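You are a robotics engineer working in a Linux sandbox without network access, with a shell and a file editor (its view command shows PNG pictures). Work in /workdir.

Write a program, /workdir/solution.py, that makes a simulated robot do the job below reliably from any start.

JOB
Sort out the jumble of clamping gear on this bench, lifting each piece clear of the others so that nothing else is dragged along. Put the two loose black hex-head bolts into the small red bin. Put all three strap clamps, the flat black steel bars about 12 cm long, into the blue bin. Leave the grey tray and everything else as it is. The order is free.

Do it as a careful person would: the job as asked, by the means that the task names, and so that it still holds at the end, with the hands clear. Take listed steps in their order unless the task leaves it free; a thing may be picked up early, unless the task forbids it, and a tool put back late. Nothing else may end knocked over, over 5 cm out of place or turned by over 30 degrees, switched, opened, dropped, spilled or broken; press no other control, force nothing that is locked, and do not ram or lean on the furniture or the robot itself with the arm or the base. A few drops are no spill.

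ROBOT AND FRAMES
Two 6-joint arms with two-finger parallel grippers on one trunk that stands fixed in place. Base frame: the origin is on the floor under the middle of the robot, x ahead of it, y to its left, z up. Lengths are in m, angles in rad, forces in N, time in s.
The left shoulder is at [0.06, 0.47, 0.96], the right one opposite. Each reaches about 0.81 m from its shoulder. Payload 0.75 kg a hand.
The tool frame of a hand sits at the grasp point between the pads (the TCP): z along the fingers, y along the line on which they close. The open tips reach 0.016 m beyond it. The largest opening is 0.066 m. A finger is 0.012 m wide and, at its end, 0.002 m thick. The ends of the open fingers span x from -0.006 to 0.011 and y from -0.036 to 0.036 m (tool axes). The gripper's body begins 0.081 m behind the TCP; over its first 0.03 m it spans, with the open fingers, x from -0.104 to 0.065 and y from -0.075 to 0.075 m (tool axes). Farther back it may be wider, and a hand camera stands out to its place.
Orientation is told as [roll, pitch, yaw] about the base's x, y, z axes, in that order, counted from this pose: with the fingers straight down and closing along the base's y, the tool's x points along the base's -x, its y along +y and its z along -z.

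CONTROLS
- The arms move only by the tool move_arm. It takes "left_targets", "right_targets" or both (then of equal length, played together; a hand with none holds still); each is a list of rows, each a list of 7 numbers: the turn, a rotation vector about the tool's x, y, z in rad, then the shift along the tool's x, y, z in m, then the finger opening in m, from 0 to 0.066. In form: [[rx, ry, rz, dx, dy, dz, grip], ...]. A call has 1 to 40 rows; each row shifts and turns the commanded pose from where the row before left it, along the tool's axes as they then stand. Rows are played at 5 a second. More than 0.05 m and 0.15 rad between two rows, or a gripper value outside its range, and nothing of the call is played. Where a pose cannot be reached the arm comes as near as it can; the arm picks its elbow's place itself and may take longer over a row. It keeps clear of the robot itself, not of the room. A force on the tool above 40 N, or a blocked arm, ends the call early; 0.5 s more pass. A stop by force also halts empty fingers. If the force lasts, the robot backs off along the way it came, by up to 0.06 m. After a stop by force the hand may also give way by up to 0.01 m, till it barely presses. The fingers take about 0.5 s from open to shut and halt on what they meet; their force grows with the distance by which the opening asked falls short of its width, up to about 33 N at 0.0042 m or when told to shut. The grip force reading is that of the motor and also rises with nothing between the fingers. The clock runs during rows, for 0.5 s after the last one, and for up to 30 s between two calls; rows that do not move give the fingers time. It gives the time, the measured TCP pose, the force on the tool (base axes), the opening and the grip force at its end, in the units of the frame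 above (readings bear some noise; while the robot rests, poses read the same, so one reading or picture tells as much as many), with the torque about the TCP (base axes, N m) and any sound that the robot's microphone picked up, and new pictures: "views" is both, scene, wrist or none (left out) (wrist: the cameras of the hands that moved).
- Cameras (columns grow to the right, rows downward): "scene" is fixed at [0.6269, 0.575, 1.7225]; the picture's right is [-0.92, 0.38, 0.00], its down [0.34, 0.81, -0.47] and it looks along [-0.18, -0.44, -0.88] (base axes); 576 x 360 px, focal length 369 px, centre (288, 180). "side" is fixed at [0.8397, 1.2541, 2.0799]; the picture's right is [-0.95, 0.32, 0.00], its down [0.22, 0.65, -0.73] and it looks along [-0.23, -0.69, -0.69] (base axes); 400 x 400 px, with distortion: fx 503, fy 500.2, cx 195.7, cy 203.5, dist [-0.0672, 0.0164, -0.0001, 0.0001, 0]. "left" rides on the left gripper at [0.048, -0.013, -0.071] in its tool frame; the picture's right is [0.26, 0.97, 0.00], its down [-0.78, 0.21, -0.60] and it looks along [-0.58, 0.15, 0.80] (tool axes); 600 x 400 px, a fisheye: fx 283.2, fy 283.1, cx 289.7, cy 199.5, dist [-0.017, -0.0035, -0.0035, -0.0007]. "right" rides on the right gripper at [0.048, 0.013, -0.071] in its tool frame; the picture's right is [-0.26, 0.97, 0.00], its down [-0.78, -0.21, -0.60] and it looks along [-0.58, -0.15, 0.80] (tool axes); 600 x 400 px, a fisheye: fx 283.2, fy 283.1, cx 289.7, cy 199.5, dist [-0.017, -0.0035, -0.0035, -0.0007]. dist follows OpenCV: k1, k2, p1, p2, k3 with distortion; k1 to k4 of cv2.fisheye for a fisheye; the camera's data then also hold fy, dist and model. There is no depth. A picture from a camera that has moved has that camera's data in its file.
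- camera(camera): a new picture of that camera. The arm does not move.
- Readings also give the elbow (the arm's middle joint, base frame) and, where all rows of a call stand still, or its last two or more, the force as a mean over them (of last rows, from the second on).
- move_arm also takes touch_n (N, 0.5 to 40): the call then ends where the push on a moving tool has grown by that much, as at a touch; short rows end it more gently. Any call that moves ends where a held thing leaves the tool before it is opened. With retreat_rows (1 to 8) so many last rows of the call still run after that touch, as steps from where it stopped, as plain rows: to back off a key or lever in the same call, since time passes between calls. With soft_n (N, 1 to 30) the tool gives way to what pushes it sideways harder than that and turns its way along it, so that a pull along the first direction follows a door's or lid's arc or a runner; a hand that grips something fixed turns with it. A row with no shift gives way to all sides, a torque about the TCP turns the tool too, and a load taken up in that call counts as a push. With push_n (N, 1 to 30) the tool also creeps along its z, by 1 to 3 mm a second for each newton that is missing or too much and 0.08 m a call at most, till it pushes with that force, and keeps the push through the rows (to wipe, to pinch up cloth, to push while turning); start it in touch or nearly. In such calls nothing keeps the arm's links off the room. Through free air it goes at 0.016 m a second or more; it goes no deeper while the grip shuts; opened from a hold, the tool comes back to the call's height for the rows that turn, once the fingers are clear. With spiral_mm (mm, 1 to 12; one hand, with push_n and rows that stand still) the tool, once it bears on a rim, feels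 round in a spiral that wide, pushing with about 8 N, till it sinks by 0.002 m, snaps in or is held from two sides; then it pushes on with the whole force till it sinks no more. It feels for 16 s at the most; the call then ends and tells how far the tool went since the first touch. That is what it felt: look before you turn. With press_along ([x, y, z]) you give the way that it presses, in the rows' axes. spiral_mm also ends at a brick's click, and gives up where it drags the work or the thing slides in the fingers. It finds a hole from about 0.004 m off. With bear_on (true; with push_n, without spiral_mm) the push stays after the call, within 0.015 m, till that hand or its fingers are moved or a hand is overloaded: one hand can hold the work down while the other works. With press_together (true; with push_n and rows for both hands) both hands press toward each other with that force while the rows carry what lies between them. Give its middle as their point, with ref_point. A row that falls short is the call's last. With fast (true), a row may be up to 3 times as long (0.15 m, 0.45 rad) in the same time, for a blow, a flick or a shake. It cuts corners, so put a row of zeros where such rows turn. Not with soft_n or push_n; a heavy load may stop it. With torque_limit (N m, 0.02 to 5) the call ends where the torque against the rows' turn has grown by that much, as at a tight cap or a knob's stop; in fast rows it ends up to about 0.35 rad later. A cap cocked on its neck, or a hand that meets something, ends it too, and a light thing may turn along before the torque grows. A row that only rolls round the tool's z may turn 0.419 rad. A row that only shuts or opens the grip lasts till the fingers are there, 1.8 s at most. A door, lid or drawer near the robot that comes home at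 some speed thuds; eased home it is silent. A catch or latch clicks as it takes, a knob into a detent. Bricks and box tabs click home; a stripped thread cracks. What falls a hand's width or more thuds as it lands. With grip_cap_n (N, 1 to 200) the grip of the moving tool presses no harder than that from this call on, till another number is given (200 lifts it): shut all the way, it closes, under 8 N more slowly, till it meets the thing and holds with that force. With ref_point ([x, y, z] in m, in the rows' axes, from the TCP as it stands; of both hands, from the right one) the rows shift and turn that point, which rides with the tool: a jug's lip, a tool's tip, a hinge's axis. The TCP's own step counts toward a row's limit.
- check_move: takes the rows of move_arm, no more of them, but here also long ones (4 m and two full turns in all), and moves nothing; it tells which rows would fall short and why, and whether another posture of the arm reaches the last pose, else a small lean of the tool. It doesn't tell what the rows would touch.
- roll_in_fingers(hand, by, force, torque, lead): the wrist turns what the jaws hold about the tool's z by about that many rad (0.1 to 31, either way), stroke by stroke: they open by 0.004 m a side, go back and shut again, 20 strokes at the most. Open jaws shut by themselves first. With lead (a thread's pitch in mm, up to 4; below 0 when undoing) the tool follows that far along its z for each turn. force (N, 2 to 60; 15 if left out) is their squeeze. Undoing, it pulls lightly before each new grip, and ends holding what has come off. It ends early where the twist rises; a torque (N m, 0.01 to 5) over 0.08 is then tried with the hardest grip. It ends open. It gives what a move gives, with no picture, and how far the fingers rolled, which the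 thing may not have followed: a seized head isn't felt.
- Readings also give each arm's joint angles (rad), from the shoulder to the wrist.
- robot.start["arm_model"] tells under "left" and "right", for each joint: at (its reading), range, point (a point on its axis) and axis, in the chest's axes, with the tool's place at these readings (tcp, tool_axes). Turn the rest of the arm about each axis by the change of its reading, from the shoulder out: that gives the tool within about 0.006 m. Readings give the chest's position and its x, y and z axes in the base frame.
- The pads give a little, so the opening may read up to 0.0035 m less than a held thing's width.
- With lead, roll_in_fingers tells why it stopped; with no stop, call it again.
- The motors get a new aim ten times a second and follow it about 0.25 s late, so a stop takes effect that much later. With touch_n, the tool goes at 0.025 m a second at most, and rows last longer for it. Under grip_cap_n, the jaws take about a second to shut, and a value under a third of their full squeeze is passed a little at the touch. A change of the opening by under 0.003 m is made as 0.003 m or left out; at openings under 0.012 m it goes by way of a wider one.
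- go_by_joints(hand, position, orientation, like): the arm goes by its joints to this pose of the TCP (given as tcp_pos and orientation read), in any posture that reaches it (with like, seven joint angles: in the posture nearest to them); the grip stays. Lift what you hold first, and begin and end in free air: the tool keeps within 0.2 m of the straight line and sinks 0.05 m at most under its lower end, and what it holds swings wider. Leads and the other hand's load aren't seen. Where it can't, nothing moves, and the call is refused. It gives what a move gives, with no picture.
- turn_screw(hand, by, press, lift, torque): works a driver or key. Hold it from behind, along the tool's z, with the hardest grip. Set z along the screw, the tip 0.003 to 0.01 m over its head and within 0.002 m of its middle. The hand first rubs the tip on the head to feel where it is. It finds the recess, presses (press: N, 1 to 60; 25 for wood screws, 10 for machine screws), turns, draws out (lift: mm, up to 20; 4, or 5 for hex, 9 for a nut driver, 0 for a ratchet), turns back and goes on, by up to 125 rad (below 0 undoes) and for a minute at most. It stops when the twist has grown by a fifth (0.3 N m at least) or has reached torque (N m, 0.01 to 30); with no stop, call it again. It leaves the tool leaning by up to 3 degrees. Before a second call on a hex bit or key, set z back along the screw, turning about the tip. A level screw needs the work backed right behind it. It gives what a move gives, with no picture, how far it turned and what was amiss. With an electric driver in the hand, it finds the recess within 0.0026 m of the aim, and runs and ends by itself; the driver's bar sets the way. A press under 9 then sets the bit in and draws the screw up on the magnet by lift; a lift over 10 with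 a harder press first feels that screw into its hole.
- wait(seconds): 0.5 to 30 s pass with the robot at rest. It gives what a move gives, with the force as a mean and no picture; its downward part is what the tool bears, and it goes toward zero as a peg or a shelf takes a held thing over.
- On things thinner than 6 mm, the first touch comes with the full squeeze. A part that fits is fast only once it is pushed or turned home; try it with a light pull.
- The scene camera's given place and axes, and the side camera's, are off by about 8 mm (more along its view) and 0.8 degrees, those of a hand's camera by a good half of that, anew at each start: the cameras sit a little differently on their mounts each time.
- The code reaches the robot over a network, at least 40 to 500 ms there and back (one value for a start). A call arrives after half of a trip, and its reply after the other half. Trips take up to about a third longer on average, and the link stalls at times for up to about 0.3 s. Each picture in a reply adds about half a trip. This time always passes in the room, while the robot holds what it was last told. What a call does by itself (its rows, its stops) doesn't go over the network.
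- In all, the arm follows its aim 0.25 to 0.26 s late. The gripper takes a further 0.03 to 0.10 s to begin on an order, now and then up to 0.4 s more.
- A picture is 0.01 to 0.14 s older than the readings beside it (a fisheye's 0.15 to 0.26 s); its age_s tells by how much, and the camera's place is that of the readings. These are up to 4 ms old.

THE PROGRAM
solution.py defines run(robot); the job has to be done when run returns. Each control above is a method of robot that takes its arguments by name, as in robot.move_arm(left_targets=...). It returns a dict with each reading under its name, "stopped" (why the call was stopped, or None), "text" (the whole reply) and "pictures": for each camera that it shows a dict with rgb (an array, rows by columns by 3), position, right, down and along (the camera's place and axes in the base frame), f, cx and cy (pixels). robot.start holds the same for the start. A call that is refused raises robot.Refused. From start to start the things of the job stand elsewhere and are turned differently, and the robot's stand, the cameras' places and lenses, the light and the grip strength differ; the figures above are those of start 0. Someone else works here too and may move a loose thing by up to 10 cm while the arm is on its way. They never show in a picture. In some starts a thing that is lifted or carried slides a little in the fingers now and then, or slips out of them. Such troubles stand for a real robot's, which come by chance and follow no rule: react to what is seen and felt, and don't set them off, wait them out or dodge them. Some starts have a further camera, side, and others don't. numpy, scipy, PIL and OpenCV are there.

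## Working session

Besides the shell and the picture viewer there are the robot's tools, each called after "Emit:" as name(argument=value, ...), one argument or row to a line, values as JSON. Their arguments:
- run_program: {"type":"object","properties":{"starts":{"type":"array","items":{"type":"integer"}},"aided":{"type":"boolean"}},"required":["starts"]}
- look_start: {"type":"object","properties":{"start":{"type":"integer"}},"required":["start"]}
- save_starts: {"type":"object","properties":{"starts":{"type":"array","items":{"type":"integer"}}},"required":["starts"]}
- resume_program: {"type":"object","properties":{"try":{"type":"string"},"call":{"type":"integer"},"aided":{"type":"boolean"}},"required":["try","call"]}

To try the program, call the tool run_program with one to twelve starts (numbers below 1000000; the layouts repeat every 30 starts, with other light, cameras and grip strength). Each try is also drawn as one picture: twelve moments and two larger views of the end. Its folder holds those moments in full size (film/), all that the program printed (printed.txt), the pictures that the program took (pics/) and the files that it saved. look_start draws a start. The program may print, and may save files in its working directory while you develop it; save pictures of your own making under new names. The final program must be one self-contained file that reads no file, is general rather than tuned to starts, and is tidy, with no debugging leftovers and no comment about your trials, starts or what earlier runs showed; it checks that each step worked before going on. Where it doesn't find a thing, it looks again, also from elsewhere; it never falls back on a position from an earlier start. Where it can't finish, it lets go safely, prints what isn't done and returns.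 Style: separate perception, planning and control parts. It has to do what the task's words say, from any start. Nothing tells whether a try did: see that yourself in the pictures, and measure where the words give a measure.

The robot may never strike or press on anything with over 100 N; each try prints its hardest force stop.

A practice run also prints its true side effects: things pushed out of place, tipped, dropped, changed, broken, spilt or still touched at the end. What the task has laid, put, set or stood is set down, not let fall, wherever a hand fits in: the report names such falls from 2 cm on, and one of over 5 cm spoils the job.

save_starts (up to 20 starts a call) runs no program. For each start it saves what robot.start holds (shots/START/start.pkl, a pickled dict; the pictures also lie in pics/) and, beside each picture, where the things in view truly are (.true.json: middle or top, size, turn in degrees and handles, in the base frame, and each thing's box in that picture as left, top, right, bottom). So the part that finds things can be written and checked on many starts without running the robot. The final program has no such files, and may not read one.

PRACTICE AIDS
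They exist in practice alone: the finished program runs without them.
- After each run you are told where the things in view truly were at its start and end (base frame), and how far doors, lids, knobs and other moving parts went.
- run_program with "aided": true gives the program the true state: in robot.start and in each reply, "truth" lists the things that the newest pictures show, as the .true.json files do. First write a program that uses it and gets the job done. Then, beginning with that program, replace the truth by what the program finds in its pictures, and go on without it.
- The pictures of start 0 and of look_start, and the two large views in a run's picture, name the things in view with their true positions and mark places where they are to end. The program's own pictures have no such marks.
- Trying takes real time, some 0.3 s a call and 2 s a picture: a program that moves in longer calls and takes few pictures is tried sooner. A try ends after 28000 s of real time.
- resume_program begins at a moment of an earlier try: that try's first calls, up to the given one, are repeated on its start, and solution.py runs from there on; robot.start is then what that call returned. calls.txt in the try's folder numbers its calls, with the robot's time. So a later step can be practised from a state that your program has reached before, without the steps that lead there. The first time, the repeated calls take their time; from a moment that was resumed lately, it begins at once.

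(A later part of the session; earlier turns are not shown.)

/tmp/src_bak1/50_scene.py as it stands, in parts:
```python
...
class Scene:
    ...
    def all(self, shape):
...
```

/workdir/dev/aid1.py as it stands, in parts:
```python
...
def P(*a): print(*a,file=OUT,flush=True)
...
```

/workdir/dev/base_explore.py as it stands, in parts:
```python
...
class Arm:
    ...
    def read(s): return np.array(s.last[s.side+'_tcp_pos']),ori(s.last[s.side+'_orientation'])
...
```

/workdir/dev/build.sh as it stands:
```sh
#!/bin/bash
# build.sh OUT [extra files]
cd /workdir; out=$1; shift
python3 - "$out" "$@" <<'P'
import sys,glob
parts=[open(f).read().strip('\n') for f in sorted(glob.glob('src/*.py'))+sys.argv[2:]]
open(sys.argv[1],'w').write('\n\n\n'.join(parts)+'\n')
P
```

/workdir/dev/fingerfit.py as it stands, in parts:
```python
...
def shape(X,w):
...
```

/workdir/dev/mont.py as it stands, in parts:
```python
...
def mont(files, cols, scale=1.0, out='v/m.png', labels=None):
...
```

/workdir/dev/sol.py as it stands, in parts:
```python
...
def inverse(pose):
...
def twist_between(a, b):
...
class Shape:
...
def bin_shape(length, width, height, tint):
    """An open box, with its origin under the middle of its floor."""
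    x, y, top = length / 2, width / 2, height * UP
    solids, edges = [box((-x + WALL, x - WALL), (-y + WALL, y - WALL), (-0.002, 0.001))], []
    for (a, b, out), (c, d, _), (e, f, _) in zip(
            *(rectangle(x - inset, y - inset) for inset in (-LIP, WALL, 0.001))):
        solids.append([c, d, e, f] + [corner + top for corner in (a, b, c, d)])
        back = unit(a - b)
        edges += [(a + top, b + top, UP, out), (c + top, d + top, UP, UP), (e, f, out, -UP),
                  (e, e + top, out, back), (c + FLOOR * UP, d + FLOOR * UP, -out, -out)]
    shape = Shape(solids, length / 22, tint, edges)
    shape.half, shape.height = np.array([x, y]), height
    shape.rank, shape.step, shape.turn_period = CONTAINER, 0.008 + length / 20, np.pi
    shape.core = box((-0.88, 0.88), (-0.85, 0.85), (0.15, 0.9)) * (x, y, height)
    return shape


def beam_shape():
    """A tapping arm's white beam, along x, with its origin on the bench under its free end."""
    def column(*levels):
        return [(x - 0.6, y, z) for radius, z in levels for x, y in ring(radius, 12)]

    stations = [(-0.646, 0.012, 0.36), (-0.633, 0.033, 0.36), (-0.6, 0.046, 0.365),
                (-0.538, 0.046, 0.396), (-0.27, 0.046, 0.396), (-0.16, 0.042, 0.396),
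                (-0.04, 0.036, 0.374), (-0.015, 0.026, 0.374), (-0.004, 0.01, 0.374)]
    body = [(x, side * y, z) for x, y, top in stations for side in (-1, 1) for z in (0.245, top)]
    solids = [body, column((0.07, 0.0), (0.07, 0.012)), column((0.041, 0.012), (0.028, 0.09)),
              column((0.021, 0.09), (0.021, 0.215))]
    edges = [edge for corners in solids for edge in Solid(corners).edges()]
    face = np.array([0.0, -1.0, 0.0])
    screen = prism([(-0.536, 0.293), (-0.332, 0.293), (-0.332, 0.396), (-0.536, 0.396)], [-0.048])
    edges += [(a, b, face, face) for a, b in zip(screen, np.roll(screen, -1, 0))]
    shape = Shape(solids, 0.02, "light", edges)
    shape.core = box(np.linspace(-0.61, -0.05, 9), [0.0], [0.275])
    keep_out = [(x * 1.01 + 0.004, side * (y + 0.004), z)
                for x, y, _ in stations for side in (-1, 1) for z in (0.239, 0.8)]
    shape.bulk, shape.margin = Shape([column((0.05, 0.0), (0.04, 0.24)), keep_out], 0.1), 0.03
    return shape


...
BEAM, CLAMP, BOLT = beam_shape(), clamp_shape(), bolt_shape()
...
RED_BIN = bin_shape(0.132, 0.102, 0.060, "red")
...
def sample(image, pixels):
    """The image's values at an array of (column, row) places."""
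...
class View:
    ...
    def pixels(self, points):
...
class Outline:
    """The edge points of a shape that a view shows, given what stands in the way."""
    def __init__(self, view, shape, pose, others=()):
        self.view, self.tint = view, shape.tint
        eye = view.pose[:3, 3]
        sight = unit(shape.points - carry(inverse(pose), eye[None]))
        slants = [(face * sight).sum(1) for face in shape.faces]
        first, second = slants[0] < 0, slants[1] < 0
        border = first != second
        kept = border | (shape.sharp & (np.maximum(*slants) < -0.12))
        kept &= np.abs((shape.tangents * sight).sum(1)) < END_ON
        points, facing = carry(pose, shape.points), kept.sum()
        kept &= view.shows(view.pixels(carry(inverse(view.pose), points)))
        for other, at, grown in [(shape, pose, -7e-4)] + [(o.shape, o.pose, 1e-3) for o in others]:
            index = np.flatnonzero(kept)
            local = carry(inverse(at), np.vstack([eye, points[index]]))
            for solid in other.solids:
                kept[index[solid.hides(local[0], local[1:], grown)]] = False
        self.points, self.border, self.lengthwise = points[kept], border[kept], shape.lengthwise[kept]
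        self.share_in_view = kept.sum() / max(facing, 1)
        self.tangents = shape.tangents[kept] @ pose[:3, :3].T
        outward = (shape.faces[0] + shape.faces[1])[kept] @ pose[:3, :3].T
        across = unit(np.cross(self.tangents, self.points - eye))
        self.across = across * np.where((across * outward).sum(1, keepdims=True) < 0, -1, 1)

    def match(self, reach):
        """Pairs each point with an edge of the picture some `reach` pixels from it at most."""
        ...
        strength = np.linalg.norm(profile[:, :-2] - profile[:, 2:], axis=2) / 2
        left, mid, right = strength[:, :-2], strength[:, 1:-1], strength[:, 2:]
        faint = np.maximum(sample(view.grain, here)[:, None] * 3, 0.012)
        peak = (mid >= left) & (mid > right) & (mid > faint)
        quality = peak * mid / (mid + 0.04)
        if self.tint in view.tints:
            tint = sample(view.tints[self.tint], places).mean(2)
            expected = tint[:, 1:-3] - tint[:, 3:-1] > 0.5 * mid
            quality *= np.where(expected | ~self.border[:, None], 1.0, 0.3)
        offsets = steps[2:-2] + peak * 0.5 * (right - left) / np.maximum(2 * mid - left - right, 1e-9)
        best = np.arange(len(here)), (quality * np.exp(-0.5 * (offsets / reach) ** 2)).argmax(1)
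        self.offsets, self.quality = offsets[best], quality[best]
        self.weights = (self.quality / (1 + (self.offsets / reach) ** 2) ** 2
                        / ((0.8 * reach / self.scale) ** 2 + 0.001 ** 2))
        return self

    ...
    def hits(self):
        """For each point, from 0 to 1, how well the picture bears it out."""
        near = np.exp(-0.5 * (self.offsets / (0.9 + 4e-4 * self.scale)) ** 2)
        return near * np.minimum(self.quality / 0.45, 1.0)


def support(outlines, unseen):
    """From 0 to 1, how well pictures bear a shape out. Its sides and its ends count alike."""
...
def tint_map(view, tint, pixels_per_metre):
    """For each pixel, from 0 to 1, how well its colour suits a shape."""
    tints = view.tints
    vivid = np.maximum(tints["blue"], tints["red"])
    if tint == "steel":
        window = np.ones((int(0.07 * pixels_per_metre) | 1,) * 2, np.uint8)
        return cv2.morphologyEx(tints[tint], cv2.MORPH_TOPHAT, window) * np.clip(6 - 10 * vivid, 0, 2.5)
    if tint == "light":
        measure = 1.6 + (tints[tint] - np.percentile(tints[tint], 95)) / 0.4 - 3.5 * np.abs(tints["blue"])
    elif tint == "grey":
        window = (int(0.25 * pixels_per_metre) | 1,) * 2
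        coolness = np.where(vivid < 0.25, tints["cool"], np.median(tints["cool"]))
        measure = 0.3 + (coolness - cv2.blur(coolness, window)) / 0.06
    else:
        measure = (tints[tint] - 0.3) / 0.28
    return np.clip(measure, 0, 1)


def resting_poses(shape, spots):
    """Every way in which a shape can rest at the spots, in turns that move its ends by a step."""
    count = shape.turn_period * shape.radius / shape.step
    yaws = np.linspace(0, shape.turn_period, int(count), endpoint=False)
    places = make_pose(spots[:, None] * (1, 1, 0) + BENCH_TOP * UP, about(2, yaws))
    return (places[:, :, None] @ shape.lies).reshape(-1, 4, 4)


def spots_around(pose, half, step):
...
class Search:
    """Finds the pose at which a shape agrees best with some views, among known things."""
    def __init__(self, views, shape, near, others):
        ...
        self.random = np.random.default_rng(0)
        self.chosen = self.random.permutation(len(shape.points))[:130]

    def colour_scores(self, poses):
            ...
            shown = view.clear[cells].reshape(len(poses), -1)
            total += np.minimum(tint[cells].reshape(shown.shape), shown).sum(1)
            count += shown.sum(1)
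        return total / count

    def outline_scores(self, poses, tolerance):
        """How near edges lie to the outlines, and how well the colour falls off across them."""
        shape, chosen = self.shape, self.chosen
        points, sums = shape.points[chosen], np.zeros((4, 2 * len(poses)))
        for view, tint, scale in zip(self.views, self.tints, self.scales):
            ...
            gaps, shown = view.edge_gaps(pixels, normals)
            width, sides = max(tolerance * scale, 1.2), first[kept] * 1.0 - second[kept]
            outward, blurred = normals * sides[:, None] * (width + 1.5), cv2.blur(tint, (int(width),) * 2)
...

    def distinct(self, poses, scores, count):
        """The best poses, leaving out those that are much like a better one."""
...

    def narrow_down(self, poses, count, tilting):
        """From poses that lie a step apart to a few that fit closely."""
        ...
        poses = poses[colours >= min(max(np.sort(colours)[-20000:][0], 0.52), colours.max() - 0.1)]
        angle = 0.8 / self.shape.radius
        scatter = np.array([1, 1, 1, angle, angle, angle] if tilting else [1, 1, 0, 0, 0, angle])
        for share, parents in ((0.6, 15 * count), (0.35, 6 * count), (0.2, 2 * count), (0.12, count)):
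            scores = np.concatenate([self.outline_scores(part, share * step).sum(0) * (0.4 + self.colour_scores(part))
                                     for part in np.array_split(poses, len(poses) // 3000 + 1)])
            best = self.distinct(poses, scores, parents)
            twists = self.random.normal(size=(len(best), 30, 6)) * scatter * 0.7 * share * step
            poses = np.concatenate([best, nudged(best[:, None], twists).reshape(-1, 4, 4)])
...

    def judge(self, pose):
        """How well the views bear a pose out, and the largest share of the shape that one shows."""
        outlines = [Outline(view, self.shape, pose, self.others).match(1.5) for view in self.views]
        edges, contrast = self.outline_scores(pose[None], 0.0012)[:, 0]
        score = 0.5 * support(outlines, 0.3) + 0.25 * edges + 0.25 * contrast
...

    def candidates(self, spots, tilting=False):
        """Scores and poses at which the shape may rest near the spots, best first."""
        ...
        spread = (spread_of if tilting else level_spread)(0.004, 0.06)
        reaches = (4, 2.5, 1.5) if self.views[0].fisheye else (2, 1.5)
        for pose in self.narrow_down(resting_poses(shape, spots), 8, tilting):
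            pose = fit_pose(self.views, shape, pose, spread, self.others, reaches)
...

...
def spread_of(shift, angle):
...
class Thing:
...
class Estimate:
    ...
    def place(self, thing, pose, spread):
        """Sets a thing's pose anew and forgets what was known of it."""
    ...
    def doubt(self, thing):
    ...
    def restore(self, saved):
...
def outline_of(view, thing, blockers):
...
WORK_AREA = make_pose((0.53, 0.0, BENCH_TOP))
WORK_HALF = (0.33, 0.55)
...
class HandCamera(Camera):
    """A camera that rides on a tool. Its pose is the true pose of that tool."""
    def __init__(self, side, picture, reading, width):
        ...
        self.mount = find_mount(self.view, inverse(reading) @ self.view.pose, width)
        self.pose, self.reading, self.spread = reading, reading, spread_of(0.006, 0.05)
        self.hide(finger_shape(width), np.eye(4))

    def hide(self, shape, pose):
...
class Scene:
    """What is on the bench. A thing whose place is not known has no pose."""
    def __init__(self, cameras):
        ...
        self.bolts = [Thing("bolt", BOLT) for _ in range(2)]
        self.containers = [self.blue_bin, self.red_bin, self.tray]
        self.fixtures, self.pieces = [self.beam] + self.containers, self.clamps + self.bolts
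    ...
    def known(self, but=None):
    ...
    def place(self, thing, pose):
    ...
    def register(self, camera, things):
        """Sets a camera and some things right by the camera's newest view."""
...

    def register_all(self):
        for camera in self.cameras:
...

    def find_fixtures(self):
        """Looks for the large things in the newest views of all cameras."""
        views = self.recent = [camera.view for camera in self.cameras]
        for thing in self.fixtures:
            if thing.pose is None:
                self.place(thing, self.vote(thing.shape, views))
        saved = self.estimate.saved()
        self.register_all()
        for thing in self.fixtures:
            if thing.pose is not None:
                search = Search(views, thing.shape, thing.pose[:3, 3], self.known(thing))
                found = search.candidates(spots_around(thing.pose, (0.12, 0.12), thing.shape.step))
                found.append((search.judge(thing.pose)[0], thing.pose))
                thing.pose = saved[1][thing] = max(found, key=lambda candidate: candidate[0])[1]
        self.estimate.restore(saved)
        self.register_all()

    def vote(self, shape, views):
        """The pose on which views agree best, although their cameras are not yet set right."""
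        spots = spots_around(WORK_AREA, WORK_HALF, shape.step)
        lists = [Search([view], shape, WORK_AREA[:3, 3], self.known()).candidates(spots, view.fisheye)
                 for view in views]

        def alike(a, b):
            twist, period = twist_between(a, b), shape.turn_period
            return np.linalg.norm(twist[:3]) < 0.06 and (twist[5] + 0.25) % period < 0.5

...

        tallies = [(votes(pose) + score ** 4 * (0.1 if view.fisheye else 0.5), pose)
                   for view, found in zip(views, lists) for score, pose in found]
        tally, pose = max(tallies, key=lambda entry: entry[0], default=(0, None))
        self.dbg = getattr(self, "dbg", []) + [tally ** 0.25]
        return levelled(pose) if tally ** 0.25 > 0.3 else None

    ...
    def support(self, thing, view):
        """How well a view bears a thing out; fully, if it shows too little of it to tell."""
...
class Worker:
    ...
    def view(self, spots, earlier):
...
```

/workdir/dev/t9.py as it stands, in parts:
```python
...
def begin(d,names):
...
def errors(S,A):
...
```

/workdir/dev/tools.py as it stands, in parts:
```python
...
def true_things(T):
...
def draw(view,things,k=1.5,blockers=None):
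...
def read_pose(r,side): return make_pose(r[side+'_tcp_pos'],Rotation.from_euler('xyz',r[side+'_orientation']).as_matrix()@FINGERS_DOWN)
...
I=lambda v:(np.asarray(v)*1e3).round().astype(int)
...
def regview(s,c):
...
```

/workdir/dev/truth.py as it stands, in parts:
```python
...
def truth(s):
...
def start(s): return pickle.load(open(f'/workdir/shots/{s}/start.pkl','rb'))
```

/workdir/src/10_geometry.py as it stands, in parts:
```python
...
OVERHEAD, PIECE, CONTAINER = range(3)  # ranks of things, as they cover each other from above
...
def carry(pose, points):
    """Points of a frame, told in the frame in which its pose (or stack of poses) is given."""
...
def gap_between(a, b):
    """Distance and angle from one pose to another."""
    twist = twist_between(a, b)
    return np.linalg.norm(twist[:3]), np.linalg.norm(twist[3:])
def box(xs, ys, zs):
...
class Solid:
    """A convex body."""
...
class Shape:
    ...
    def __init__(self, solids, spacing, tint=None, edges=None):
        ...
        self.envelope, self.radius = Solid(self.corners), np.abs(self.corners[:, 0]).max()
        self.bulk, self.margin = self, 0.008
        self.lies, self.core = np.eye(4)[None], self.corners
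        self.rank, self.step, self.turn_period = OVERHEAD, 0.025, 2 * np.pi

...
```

View /workdir/v/a.png

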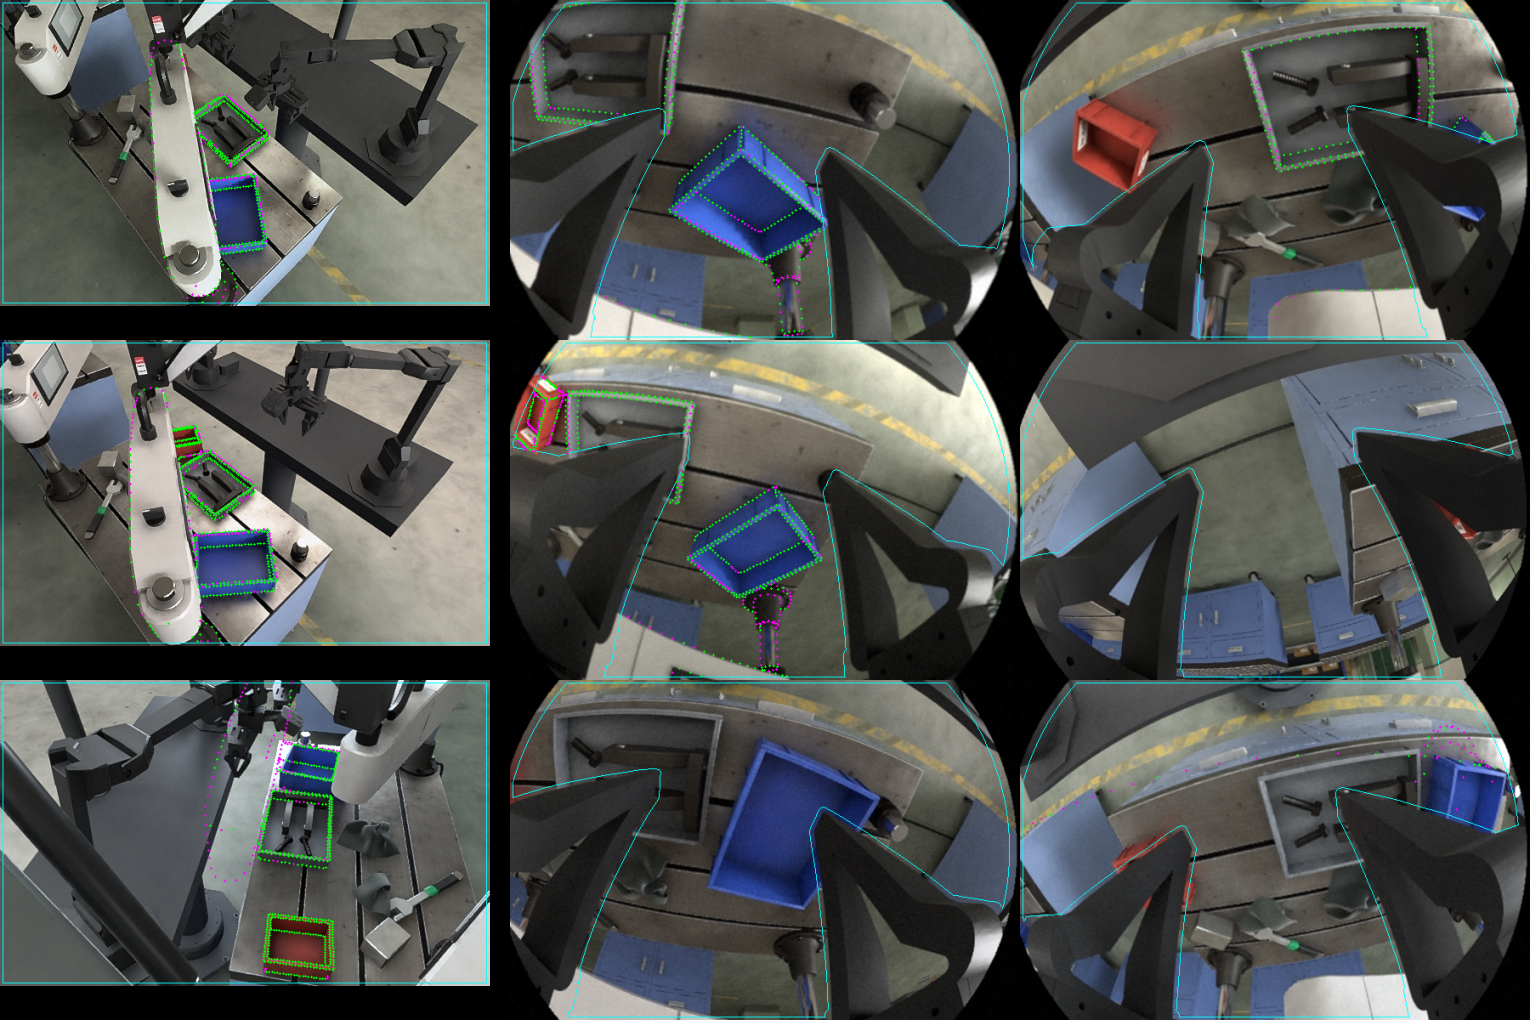

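```bash
cd /workdir && export OMP_NUM_THREADS=1 && python3 - <<'E'
p='src/50_scene.py'; s=open(p).read()
a=s.index('    def find_fixtures'); b=s.index('    def vote')
s=s[:a]+'''    def find_fixtures(self):
        """Looks for the large things in the newest views of all cameras."""
        views = self.recent = [camera.view for camera in self.cameras]
        for thing in self.containers:
            if thing.pose is None:
                self.place(thing, self.vote(thing.shape, views))
        saved = self.estimate.saved()
        self.register_all()
        for thing in self.fixtures:
            centre, half = (WORK_AREA, WORK_HALF) if thing.pose is None else (thing.pose, (0.1, 0.1))
            search = Search(views, thing.shape, centre[:3, 3], self.known(thing))
            found = search.candidates(spots_around(centre, half, thing.shape.step))
            found.append((0.3 if thing.pose is None else search.judge(thing.pose)[0], thing.pose))
            score, thing.pose = max(found, key=lambda candidate: candidate[0])
            self.dbg += [score]
        poses = [thing.pose for thing in self.fixtures]
        self.estimate.restore(saved)
        for thing, pose in zip(self.fixtures, poses):
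            self.place(thing, pose)
        self.register_all()

'''+s[b:]
open(p,'w').write(s)
E
dev/build.sh dev/sol.py; cd dev; python3 -c "
from t9 import *
d=start(3); c='right'; cam=HandCamera(c,d['pictures'][c],read_pose(d,c),.0659); v=cam.view; print(I(twist_between(v.pose,regview(3,c).pose)))
t=[t for t in true_things(truth(3)) if t.shape is RED_BIN][0]; print(t.pose[:3,3])
S=Search([v],RED_BIN,WORK_AREA[:3,3],[]); print([(round(s,2),I(twist_between(t.pose,p))) for s,p in S.candidates(spots_around(WORK_AREA,WORK_HALF,RED_BIN.step),True)][:3])
"; time (timeout 570 python3 t9.py scene,left,right 0 20 1 3 9 65 66 > /tmp/a & timeout 570 python3 t9.py scene,left,right 13 23 27 39 43 45 51 > /tmp/b; wait; cat /tmp/a /tmp/b)
```

```text
[  241  -111  1179     5 -3117    15]
[ 0.382 -0.399  0.776]
[]
1 [ 23   3   2   1   3  64  63  77  35  72  69  75 100  86  11]
65 [999   2   1   1   1  87  71  71  30  76  70  66 100  83  12]
[[  1   1   1   0   1  54   0  71  30  56  42  65  73  71  11]
 [  7   2   1   1   4  79  67  74  38  73  65  71  85  83  12]
 [413   3   2   2   6  88  75  79  41  76  69  76 100  92  13]
 [999   5   3   4   8  88  76  80  43  77  70  77 100 100  13]]
13 [999   1   2   0   1  51  53  59  30  63  56  67  86  78  11]
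27 [999   1   1   0   0  57  93  77  30  61  75  74  75  80  12]
[[  2   1   1   0   0  51  43  59  30  61  51  63  75  76  11]
 [ 12   3   3   1   1  64  53  71  32  67  56  65  79  80  12]
 [999   4   4   3   7  79  73  77  38  74  72  71 100  90  13]
 [999   5   5   5  12  83  93  77  45  77  75  74 100 100  14]]
real	1m29.885s
user	2m52.030s
sys	0m4.448s
```

```bash
cd /workdir && export OMP_NUM_THREADS=1 && python3 - <<'E'
p='src/50_scene.py'; s=open(p).read()
s=s.replace('''spread_of(0.006, 0.05)
''','''spread_of(0.006, 0.05)
        self.view.pose = reading @ self.mount
''')
open(p,'w').write(s)
E
dev/build.sh dev/sol.py; cd dev; python3 -c "
from t9 import *
for c in ('scene','side','left','right'):
    R=[]
    for s in range(30):
        v=regview(s,c); t=[t for t in true_things(truth(s)) if t.shape is BEAM][0]; S=Search([v],BEAM,WORK_AREA[:3,3],[]); o=Outline(v,BEAM,t.pose).match(1.5)
        if len(o.points)>10: R.append((len(o.points),support([o],.3),*S.outline_scores(t.pose[None],.0012)[:,0],*S.outline_scores(t.pose[None],.015)[:,0],S.colour_scores(t.pose[None])[0]))
    print(c,len(R),np.mean(R,0))
ims=[]
g=lambda x:cv2.cvtColor(np.clip(255*x,0,255).astype(np.uint8),cv2.COLOR_GRAY2BGR)
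for s in (13,27,65):
    S=begin(start(s),['scene','left','right']); A=true_things(truth(s)); G=errors(S,A)[0]; B=Thing('',BEAM,inverse(G)@[t for t in A if t.shape is BEAM][0].pose); ims+=[draw(c.view,[B],1) for c in S.cameras]+[g(tint_map(S.cameras[0].view,'light',1))]
mont(ims,4,.7,'/workdir/v/a.png')"
```

```text
scene 30 [164.733   0.51    0.48    0.377   0.783   0.412   0.807]
side 30 [180.2     0.537   0.509   0.366   0.804   0.366   0.722]
left 30 [91.733  0.388  0.241  0.229  0.626  0.236  0.662]
right 12 [13.167  0.37   0.04   0.102  0.117  0.138  0.843]
```

View /workdir/v/a.png

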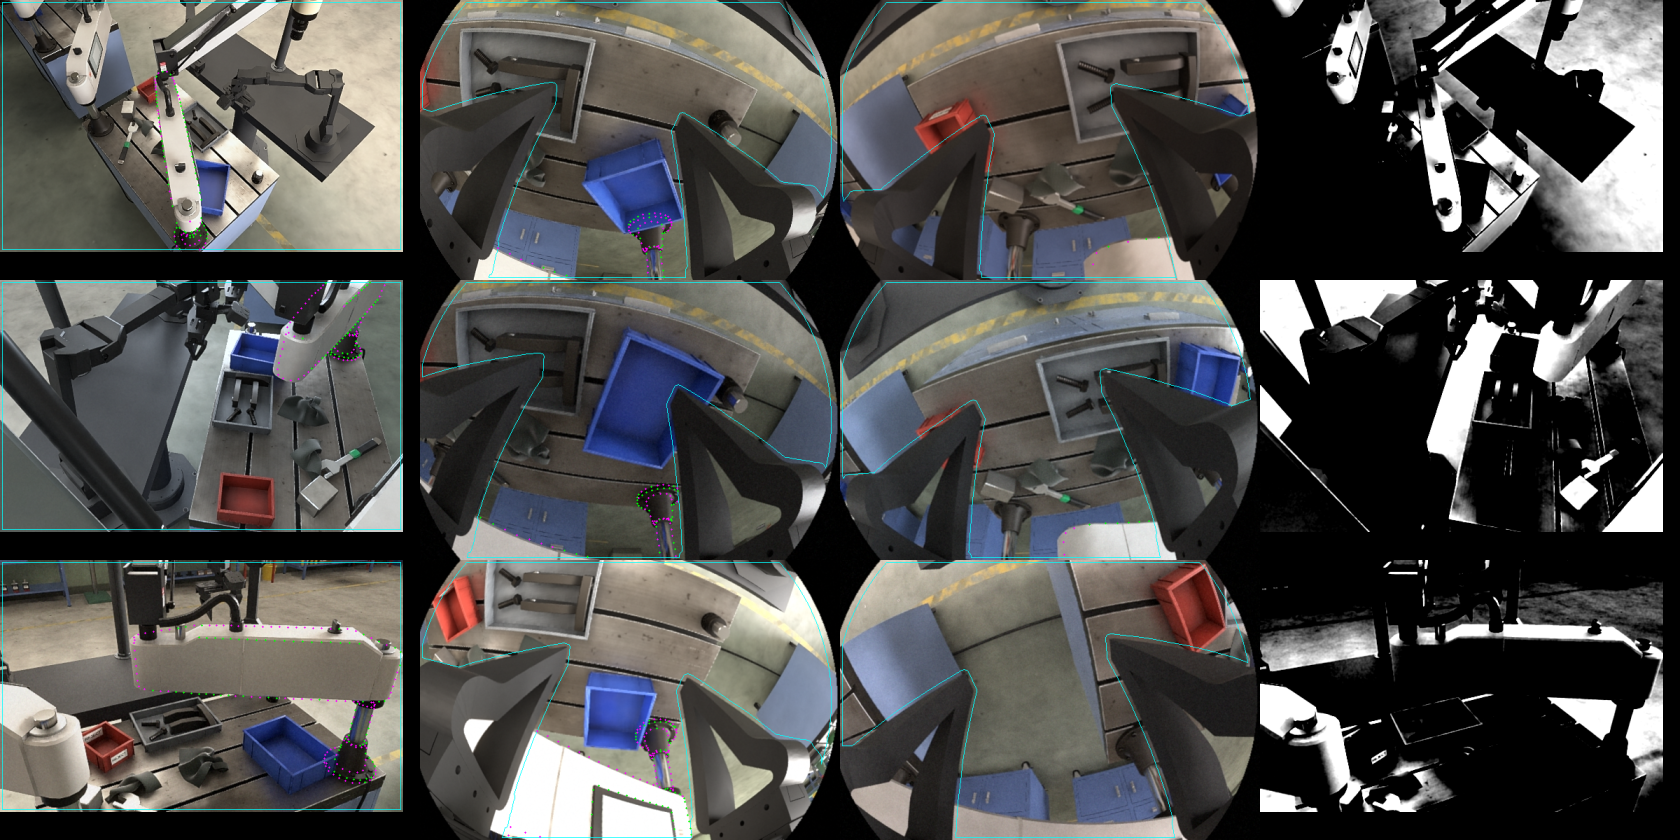

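```bash
cd /workdir/dev && export OMP_NUM_THREADS=1 && python3 -c "
from t9 import *
ims=[]
for s,side in ((65,1),(5,-1),(35,-1)):
    S=begin(start(s),['scene','side','left','right']); A=true_things(truth(s)); G=errors(S,A)[0]; P=inverse(G)@[t for t in A if t.shape is BEAM][0].pose; v=S.cameras[0].view
    X,Z=np.meshgrid(np.arange(-.68,.04,.0005),np.arange(.43,.22,-.0005)); Y=side*np.interp(X,[-.646,-.633,-.6,-.27,-.16,-.04,-.015,-.004],[.012,.033,.046,.046,.042,.036,.026,.01])
    im=sample(v.rgb,v.pixels(carry(inverse(v.pose)@P,np.dstack([X,Y,Z]).reshape(-1,3))).reshape(*X.shape,2))[...,::-1].copy()
    for x in np.arange(-.65,.01,.05): c=int((x+.68)*2000); cv2.line(im,(c,0),(c,420),(0,255,0),1); cv2.putText(im,'%.2f'%x,(c,415),0,.45,(0,255,255),1)
    for z in (.4,.38,.36,.25): c=int((.43-z)*2000); cv2.line(im,(0,c),(1440,c),(0,0,255),1)
    ims.append(im)
mont(ims,1,.8,'/workdir/v/a.png')"
```

```text
(no output)
```

View /workdir/v/a.png

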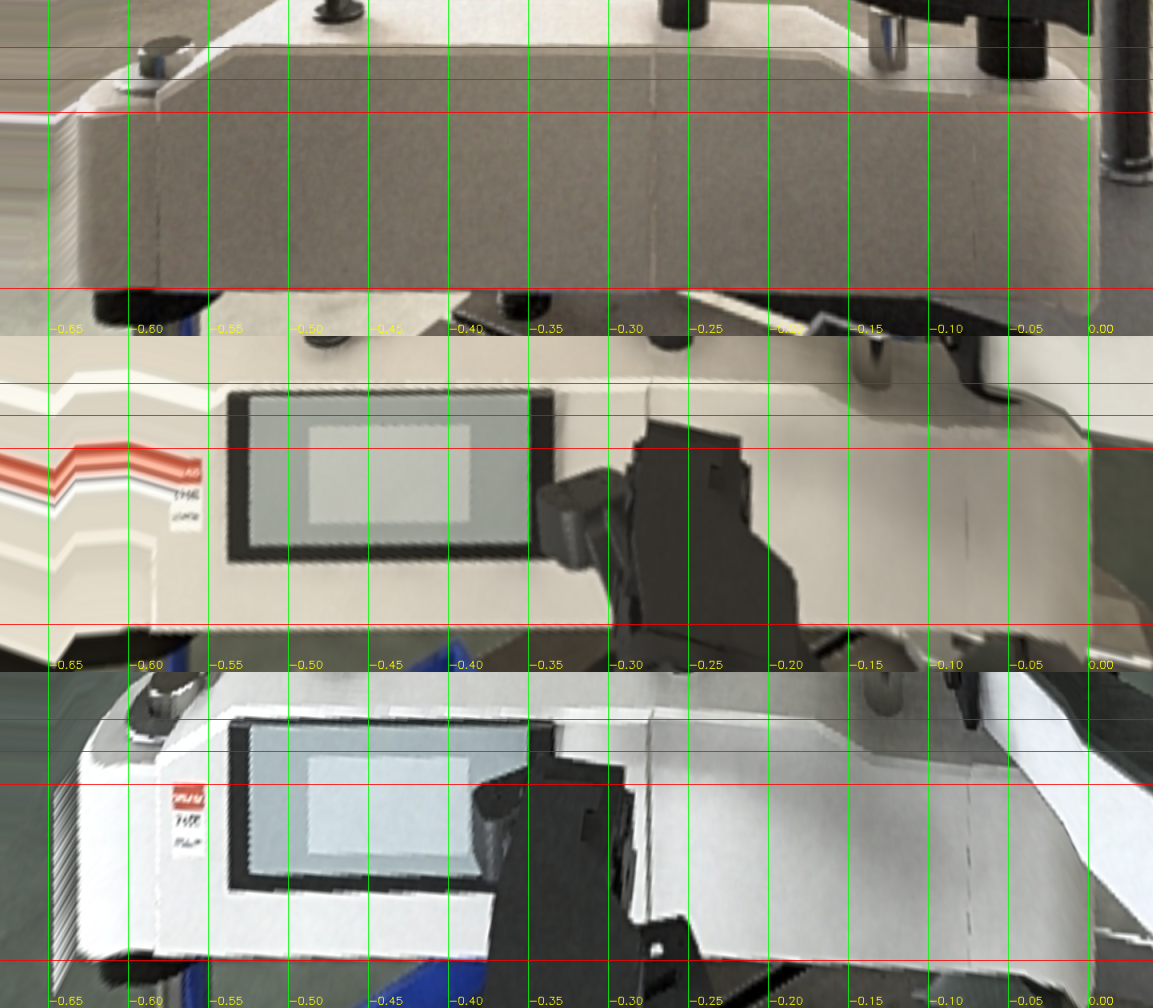

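```bash
cd /workdir && export OMP_NUM_THREADS=1 && python3 - <<'E'
p='src/20_models.py'; s=open(p).read()
a=s.index('    stations = [(-0.646'); b=s.index('    face = np.array([0.0, -1.0')
s=s[:a]+'''    def body(part):
        return [(x, side * y, z) for x, y, top in part for side in (-1, 1) for z in (0.249, top)]

    stations = [(-0.646, 0.012, 0.364), (-0.633, 0.033, 0.364), (-0.612, 0.046, 0.364),
                (-0.535, 0.046, 0.398), (-0.17, 0.046, 0.398), (-0.135, 0.043, 0.372),
                (-0.04, 0.04, 0.372), (-0.014, 0.028, 0.372), (-0.003, 0.01, 0.372)]
    solids = [body(stations[:6]), body(stations[5:]), column((0.07, 0.0), (0.07, 0.012)),
              column((0.041, 0.012), (0.028, 0.09)), column((0.021, 0.09), (0.021, 0.215))]
    edges = [(a, b, n, m) for corners in solids for a, b, n, m in Solid(corners).edges()
             if not a[0] == b[0] == stations[5][0]]
'''+s[b:]
s=s.replace('''    shape.core = box(np.linspace(-0.61''','''    shape.polarity, shape.play = np.digitize(shape.points[:, 2], (0.09, 0.24)) - 1, 0.002
    shape.core = box(np.linspace(-0.61''')
s=s.replace("side * (y + 0.004), z)\n                for x, y, _ in stations for side in (-1, 1) for z in (0.239, 0.8)]","side * (y + 0.003), z)\n                for x, y, _ in stations for side in (-1, 1) for z in (0.242, 0.8)]")
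open(p,'w').write(s)
p='src/10_geometry.py'; s=open(p).read()
s=s.replace("        self.bulk, self.margin = self, 0.008\n","        self.polarity, self.play = np.ones(len(self.points)), 0.0005\n        self.bulk, self.margin = self, 0.008\n")
open(p,'w').write(s)
p='src/30_view.py'; s=open(p).read()
s=s.replace("self.view, self.tint = view, shape.tint","self.view, self.tint, self.play = view, shape.tint, shape.play")
s=s.replace("        self.share_in_view =","        self.tinted = self.border & (shape.polarity[kept] > 0)\n        self.share_in_view =")
s=s.replace("~self.border[:, None]","~self.tinted[:, None]").replace("4e-4 * self.scale","self.play * self.scale")
open(p,'w').write(s)
p='src/35_search.py'; s=open(p).read()
s=s.replace('''        measure = 1.6 + (tints[tint] - np.percentile(tints[tint], 95)) / 0.4 - 3.5 * np.abs(tints["blue"])
    elif tint == "grey":''','''        return 0.2 + (tints[tint] - np.median(tints[tint][view.lens_area])) / 0.4 - 5 * (vivid - 0.15).clip(0)
    if tint == "grey":''')
s=s.replace("np.minimum(tint[cells].reshape(shown.shape), shown)","np.clip(tint[cells].reshape(shown.shape), 0, shown)")
s=s.replace("first[kept] * 1.0 - second[kept]","((first * 1.0 - second) * shape.polarity[chosen])[kept]")
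s=s.replace("self.outline_scores(pose[None], 0.0012)","self.outline_scores(pose[None], 0.001 + self.shape.play)")
open(p,'w').write(s)
E
dev/build.sh dev/sol.py; cd dev; time (timeout 570 python3 t9.py scene,left,right $(seq 0 2 68) > /tmp/a & timeout 570 python3 t9.py scene,left,right $(seq 1 2 69) > /tmp/b; wait; cat /tmp/a /tmp/b)
```

```text
20 [17  2  1  1  3 94 88 92 57 75 65 78 86 82  7]
28 [38 17 34 12  7 78 71 93 48 56 31 52 72 37  9]
32 [11  7 10  5  5 81 77 91 49 56 54 62 87 59 10]
68 [15  5  7  8  7 82 70 89 52 68 52 57 86 66  7]
[[  1   1   0   0   1  76  47  83  48  56  31  46  63  37   7]
 [  6   2   2   1   4  90  81  92  58  72  63  73  86  81   8]
 [ 12   3   4   3   8  98  88  99  60  77  70  78 100  95  11]
 [ 38  17  34  12  11 100  94 102  63  79  72  79 100 100  11]]
45 [ 22  16  11  11   6  80  79 100  43  51  61  58  53  83   9]
47 [22  3  2  4  6 80 80 98 51 54 67 67 83 92 10]
57 [  8   7   3   2   2  94  85  89  51  71  66  51  61 100   8]
63 [18  3  5  2  8 95 75 93 54 74 58 75 90 73  9]
65 [1106    2    1    0    1   97   88   83   30   77   70   66  100   83    8]
[[   3    1    1    0    0   74   57   77   30   51   45   51   53   61    7]
 [   7    3    3    1    3   90   80   93   55   73   64   74   85   83    8]
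 [  16    5    4    4    6   97   90   98   62   78   70   77  100  100   11]
 [1106   16   11   11   10  101   97  103   65   79   76   79  100  100   11]]
real	5m27.740s
user	10m27.850s
sys	0m15.193s
```

```bash
cd /workdir/dev && export OMP_NUM_THREADS=1 && python3 -c "
from t9 import *
_r=Scene.register
def reg(s,c,T):
    _r(s,c,T); print('  ',c.name,[round(support([outline_of(c.view,t,s.known()).match(1.5)],.65),2).item() for t in s.known()],errors(s,A)[1])
Scene.register=reg
for s in (28,45,68):
    A=true_things(truth(s)); print(s); S=begin(start(s),['scene','left','right'])
Scene.register=_r
A=true_things(truth(65)); S=begin(start(65),['scene','left','right']); G=errors(S,A)[0]; P=inverse(G)@[t for t in A if t.shape is BEAM][0].pose
for V in ([S.recent[0]],[S.recent[1]],S.recent):
    Q=Search(V,BEAM,WORK_AREA[:3,3],S.known(S.beam)); print(Q.judge(P),Q.colour_scores(P[None]),Q.outline_scores(P[None],.015).T)
c=Q.colour_scores(resting_poses(BEAM,spots_around(WORK_AREA,WORK_HALF,.025))); print(len(c),np.sort(c)[-20000])
"
```

```text
28
   scene [0.31, 0.26, 0.68] [999  25  35  17]
   left [0.8, 0.2, 0.61] [999  25  35  16]
   right [0.65, 0.37, 0.47] [999  25  34  16]
   scene [0.78, 0.57, 0.43, 0.72] [38 17 39 12]
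   left [0.64, 0.79, 0.23, 0.72] [38 18 38 12]
   right [0.44, 0.27, 0.89, 0.38] [38 17 34 12]
45
   scene [0.28, 0.43, 0.71] [999  19  12   9]
   left [0.68, 0.6, 0.44] [999  18  10   9]
   right [0.55, 0.83, 0.77] [999  18  11   8]
   scene [0.77, 0.39, 0.8, 0.73] [24 18 13 13]
   left [0.49, 0.77, 0.58, 0.54] [22 15 10 12]
   right [0.56, 0.57, 0.84, 0.89] [22 16 11 11]
68
   scene [0.57, 0.38, 0.64] [999   6   8  21]
   left [0.84, 0.73, 0.55] [999   5   8  20]
   right [0.65, 0.82, 0.52] [999   5   8  19]
   scene [0.69, 0.63, 0.45, 0.7] [16  5 11 10]
   left [0.82, 0.77, 0.44, 0.86] [15  6 10  9]
   right [0.65, 0.65, 0.79, 0.66] [15  5  7  8]
(np.float64(0.3671432328671973), np.float64(0.8793969849246231)) [0.239] [[0.871 0.493]]
(np.float64(0.5104275885951476), np.float64(0.5045871559633027)) [0.41] [[0.698 0.423]]
(np.float64(0.4163210322650919), np.float64(0.8793969849246231)) [0.304] [[0.762 0.444]]
216384 0.7768134474754333
```

```bash
cd /workdir && export OMP_NUM_THREADS=1 && python3 - <<'E'
p='src/35_search.py'; s=open(p).read()
s=s.replace("return 0.2 + (tints[tint]","return 0.6 + (tints[tint]")
s=s.replace('''    def outline_scores(self, poses, tolerance):''','''    def outline_scores(self, poses, tolerance, samples=130):''').replace("shape, chosen = self.shape, self.chosen\n","shape, chosen = self.shape, self.order[:samples]\n").replace("self.chosen = self.random.permutation(len(shape.points))[:130]","self.order = self.random.permutation(len(shape.points))")
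a=s.index('    def narrow_down'); b=s.index('        angle = 0.8')
s=s[:a]+'''    def rough_scores(self, poses, tolerance, samples):
        return np.concatenate([self.outline_scores(part, tolerance, samples).sum(0) * (0.4 + self.colour_scores(part))
                               for part in np.array_split(poses, len(poses) // 3000 + 1)])

    def narrow_down(self, poses, count, tilting):
        """From poses that lie a step apart to a few that fit closely."""
        colours, step = self.colour_scores(poses), self.shape.step
        poses = poses[colours >= min(0.5, colours.max() - 0.01)]
        if len(poses) > 8000:
            poses = poses[np.argsort(self.rough_scores(poses, 0.6 * step, 45))[-5000:]]
'''+s[b:]
a=s.index('            scores = np.concatenate([self.outline_scores(part, share'); b=s.index('            twists = self.random.normal')
s=s[:a]+'            best = self.distinct(poses, self.rough_scores(poses, share * step, 130), parents)\n'+s[b:]
s=s.replace("poses = poses[colours >= min(0.5, colours.max() - 0.01)]","poses = poses[np.argsort(-colours)[:(colours > 0.5).sum() + 1]]")
open(p,'w').write(s)
p='src/10_geometry.py'; s=open(p).read()
s=s.replace("OVERHEAD, 0.025,","OVERHEAD, 0.03,"); open(p,'w').write(s)
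p='src/50_scene.py'; s=open(p).read()
s=s.replace("self.containers = [self.blue_bin, self.red_bin, self.tray]","self.containers = [self.tray, self.blue_bin, self.red_bin]")
a=s.index('    def register_all'); b=s.index('    def vote')
s=s[:a]+'''    def register_afresh(self, saved):
        """Sets all cameras right by the large things, beginning from an earlier estimate."""
        poses = [thing.pose for thing in self.fixtures]
        self.estimate.restore(saved)
        for thing, pose in zip(self.fixtures, poses):
            self.place(thing, pose)
        for camera in self.cameras:
            self.register(camera, self.known())
        for camera in self.cameras:
            camera.view.pose = camera.pose @ camera.mount

    def find_fixtures(self):
        """Looks for the large things in the newest views of all cameras."""
        saved, self.recent = self.estimate.saved(), [camera.view for camera in self.cameras]
        for thing in self.containers:
            if thing.pose is None:
                thing.pose = self.vote(thing.shape)
                self.register_afresh(saved)
        for thing in self.fixtures:
            centre, half = (WORK_AREA, WORK_HALF) if thing.pose is None else (thing.pose, (0.1, 0.1))
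            search = Search(self.recent, thing.shape, centre[:3, 3], self.known(thing))
            found = search.candidates(spots_around(centre, half, thing.shape.step))
            found.append((0.38 if thing.pose is None else search.judge(thing.pose)[0], thing.pose))
            score, thing.pose = max(found, key=lambda candidate: candidate[0])
            self.dbg += [score]
        self.register_afresh(saved)

'''+s[b:]
s=s.replace("def vote(self, shape, views):","def vote(self, shape):")
s=s.replace('''        lists = [Search([view], shape, WORK_AREA[:3, 3], self.known()).candidates(spots, view.fisheye)
                 for view in views]
''','''        loose = [self.estimate.doubt(camera)[3, 3] > 0.02 ** 2 for camera in self.cameras]
        lists = [Search([camera.view], shape, WORK_AREA[:3, 3], self.known()).candidates(spots, tilting)
                 for camera, tilting in zip(self.cameras, loose)]
''').replace('''(0.1 if view.fisheye else 0.5), pose)
                   for view, found in zip(views, lists)''','''(0.1 if tilting else 0.5), pose)
                   for tilting, found in zip(loose, lists)''').replace("tally ** 0.25 > 0.3","tally ** 0.25 > 0.55")
open(p,'w').write(s)
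E
dev/build.sh dev/sol.py; cd dev; time (timeout 570 python3 t9.py scene,left,right $(seq 0 2 68) > /tmp/a & timeout 570 python3 t9.py scene,left,right $(seq 1 2 69) > /tmp/b; wait; cat /tmp/a /tmp/b)
```

```text
66 [10  7  4  5  3 92 97 86 58 67 70 65 70 72 10]
[[  2   0   1   1   0  83  71  48  46  67  67  54  64  72   9]
 [  5   1   2   2   4  92  93  84  58  74  74  65  85  81  10]
 [ 10   2   3   4   8  99  98  92  62  78  78  71 100  95  10]
 [ 15   7   4   5  10 102 100  94  64  82  79  72 100 100  11]]
7 [59  1  2  2  0 94 86 75 46 75 76 60 85 79 11]
13 [91  0  1  2  1 91 85 69 43 73 72 57 87 78  9]
47 [16  1  2  1  2 98 89 81 58 77 71 67 85 92 10]
53 [ 19   1   3   2   3  99 102  74  55  79  79  62  85  90  10]
[[  2   0   1   1   0  79  65  56  43  65  60  45  76  62   8]
 [  7   1   2   2   3  92  92  83  58  75  74  65  87  84  10]
 [ 15   2   3   3   5  99  99  89  62  77  78  72 100 100  11]
 [ 91   5   4   4   8 102 102  98  65  80  79  75 100 100  11]]
real	6m7.112s
user	11m52.085s
sys	0m7.914s
```

```bash
cd /workdir/dev && export OMP_NUM_THREADS=1 && python3 -c "
from t9 import *
for s in (7,13,53):
    A=true_things(truth(s)); S=begin(start(s),['scene','left','right']); G=errors(S,A)[0]; P=inverse(G)@[t for t in A if t.shape is BEAM][0].pose
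    Q=Search(S.recent,BEAM,WORK_AREA[:3,3],S.known(S.beam)); E=lambda p:I(twist_between(np.eye(4),inverse(P)@p))[[0,1,5]]
    print(s,E(S.beam.pose),np.round(Q.judge(P),2),np.round(Q.judge(S.beam.pose),2),Q.rough_scores(np.array([P,S.beam.pose]),.004,130),Q.rough_scores(np.array([P,S.beam.pose]),.004,999),len(BEAM.points))
    print([(round(float(a),2),E(p).tolist()) for a,p in Q.candidates(spots_around(S.beam.pose,(.1,.1),.03))[:3]])
"
```

```text
7 [58 -1  5] [0.56 0.94] [0.47 0.91] [0.977 1.017] [1.058 0.873] 512
[(0.58, [7, -2, 1]), (0.45, [63, -4, -10]), (0.41, [3, -66, -123])]
13 [  -7  -91 -154] [0.53 0.78] [0.43 0.77] [0.81  0.752] [0.785 0.713] 512
[(0.44, [-1, -32, -55]), (0.42, [-18, -91, -168]), (0.41, [81, 0, 7])]
53 [18 -3  2] [0.51 0.88] [0.56 0.9 ] [1.055 1.235] [1.058 1.113] 512
[(0.6, [3, -7, -14]), (0.43, [58, -4, -1]), (0.4, [-47, -3, 2])]
```

```bash
cd /workdir && export OMP_NUM_THREADS=1 && python3 - <<'E'
p='src/35_search.py'; s=open(p).read()
s=s.replace("self.rough_scores(poses, share * step, 130)","self.rough_scores(poses, share * step, int(110 / share))")
s=s.replace("        reaches = (4, 2.5, 1.5) if self.views[0].fisheye else (2, 1.5)\n","        reaches = (4, 2.5, 1.5) if all(view.fisheye for view in self.views) else (2.5, 2, 1.5)\n")
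open(p,'w').write(s)
p='src/50_scene.py'; s=open(p).read()
s=s.replace('''        for thing in self.fixtures:
            centre, half''','''        for thing in [self.beam] + self.fixtures:
            centre, half''')
open(p,'w').write(s)
p='src/20_models.py'; s=open(p).read()
s=s.replace('''    edges = [(a, b, n, m) for corners in solids for a, b, n, m in Solid(corners).edges()
             if not a[0] == b[0] == stations[5][0]]''','''    edges = [(a, b, n, m) for corners in solids for a, b, n, m in Solid(corners).edges()
             if not (a[0] == b[0] == stations[5][0] or 0 < a[2] == b[2] < 0.24)]''')
open(p,'w').write(s)
E
dev/build.sh dev/sol.py; cd dev; time (timeout 570 python3 t9.py scene,left,right $(seq 0 2 68) > /tmp/a & timeout 570 python3 t9.py scene,left,right $(seq 1 2 69) > /tmp/b; wait; cat /tmp/a /tmp/b)
```

```text
48 [  6   2   4   6   9  90  96  81  59  60  65  77  68 100  56  16]
[[  1   0   1   1   0  84  73  48  48  52  65  66  46  70  56  13]
 [  4   1   2   2   4  94  93  84  58  59  74  74  66  86  80  16]
 [  9   1   3   3   9 100  97  91  61  61  78  77  71 100  95  17]
 [ 15   6   6   6  12 104 100  94  66  66  82  79  71 100 100  18]]
9 [702   2   1   2   1  80  86  57  47  47  61  71  45  74 100  14]
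47 [16  1  2  1  2 98 88 82 61 61 77 71 68 85 92 15]
[[  2   0   1   1   0  79  59  57  47  47  57  59  44  74  69  13]
 [  4   1   2   2   3  95  91  82  59  60  75  74  65  87  83  16]
 [ 10   1   3   3   5 101  99  90  61  61  77  78  72 100 100  17]
 [702   2   4   5  10 102 102  98  63  64  80  79  75 100 100  20]]
real	9m27.768s
user	18m10.952s
sys	0m25.034s
```

```bash
cd /workdir && export OMP_NUM_THREADS=1 && python3 - <<'E'
p='src/35_search.py'; s=open(p).read()
s=s.replace('''    count = shape.turn_period * shape.radius / shape.step
    yaws = np.linspace(0, shape.turn_period, int(count), endpoint=False)
''','''    yaws = np.arange(*shape.yaw_range, shape.step / shape.radius)
''')
open(p,'w').write(s)
p='src/10_geometry.py'; s=open(p).read()
s=s.replace("self.turn_period = OVERHEAD, 0.03, 2 * np.pi","self.yaw_range = OVERHEAD, 0.03, (0, 2 * np.pi)"); open(p,'w').write(s)
p='src/20_models.py'; s=open(p).read()
s=s.replace("shape.turn_period = CONTAINER, 0.008 + length / 20, np.pi","shape.yaw_range = CONTAINER, 0.008 + length / 20, (0, np.pi)")
s=s.replace("    keep_out = [","    shape.yaw_range = (0.5 * np.pi, 1.5 * np.pi)  # its column stands at the back\n    keep_out = [")
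open(p,'w').write(s)
p='src/50_scene.py'; s=open(p).read()
s=s.replace("twist, period = twist_between(a, b), shape.turn_period","twist = twist_between(a, b)").replace("% period","% np.pi")
open(p,'w').write(s)
E
dev/build.sh dev/sol.py; cd dev; time (timeout 570 python3 t9.py scene,left,right 9 39 69 7 13 27 65 > /tmp/a & timeout 570 python3 t9.py scene,side,left,right 9 1 3 22 48 > /tmp/b; wait; cat /tmp/a /tmp/b)
```

```text
9 [ 23   1   1   2   1  85  85  58  43  50  65  71  45  75 100  14]
13 [1675    0    1    2    0   92   86   69   47   47   67   63   57   87   79   14]
[[   1    0    1    1    0   81   81   58   43   47   63   63   45   75   76   14]
 [   5    1    2    2    1   92   85   76   53   55   67   71   61   87   83   15]
 [ 683    2    2    4    4   98   96   91   57   59   74   75   72  100  100   15]
 [1675    4    3    4    9  100   99   94   57   60   74   76   76  100  100   15]]
[[  4   0   1   1   0  92  86  64  50  52  66  68  54  74  83  18]
 [  5   1   2   2   5  95  96  71  58  61  73  73  56  82  86  20]
 [  6   2   3   5   8 100 103  88  63  64  75  74  68 100  95  21]
 [  7   4   4   6  11 101 103  90  65  65  76  75  69 100 100  21]]
real	1m48.256s
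user	3m21.361s
sys	0m6.275s
```

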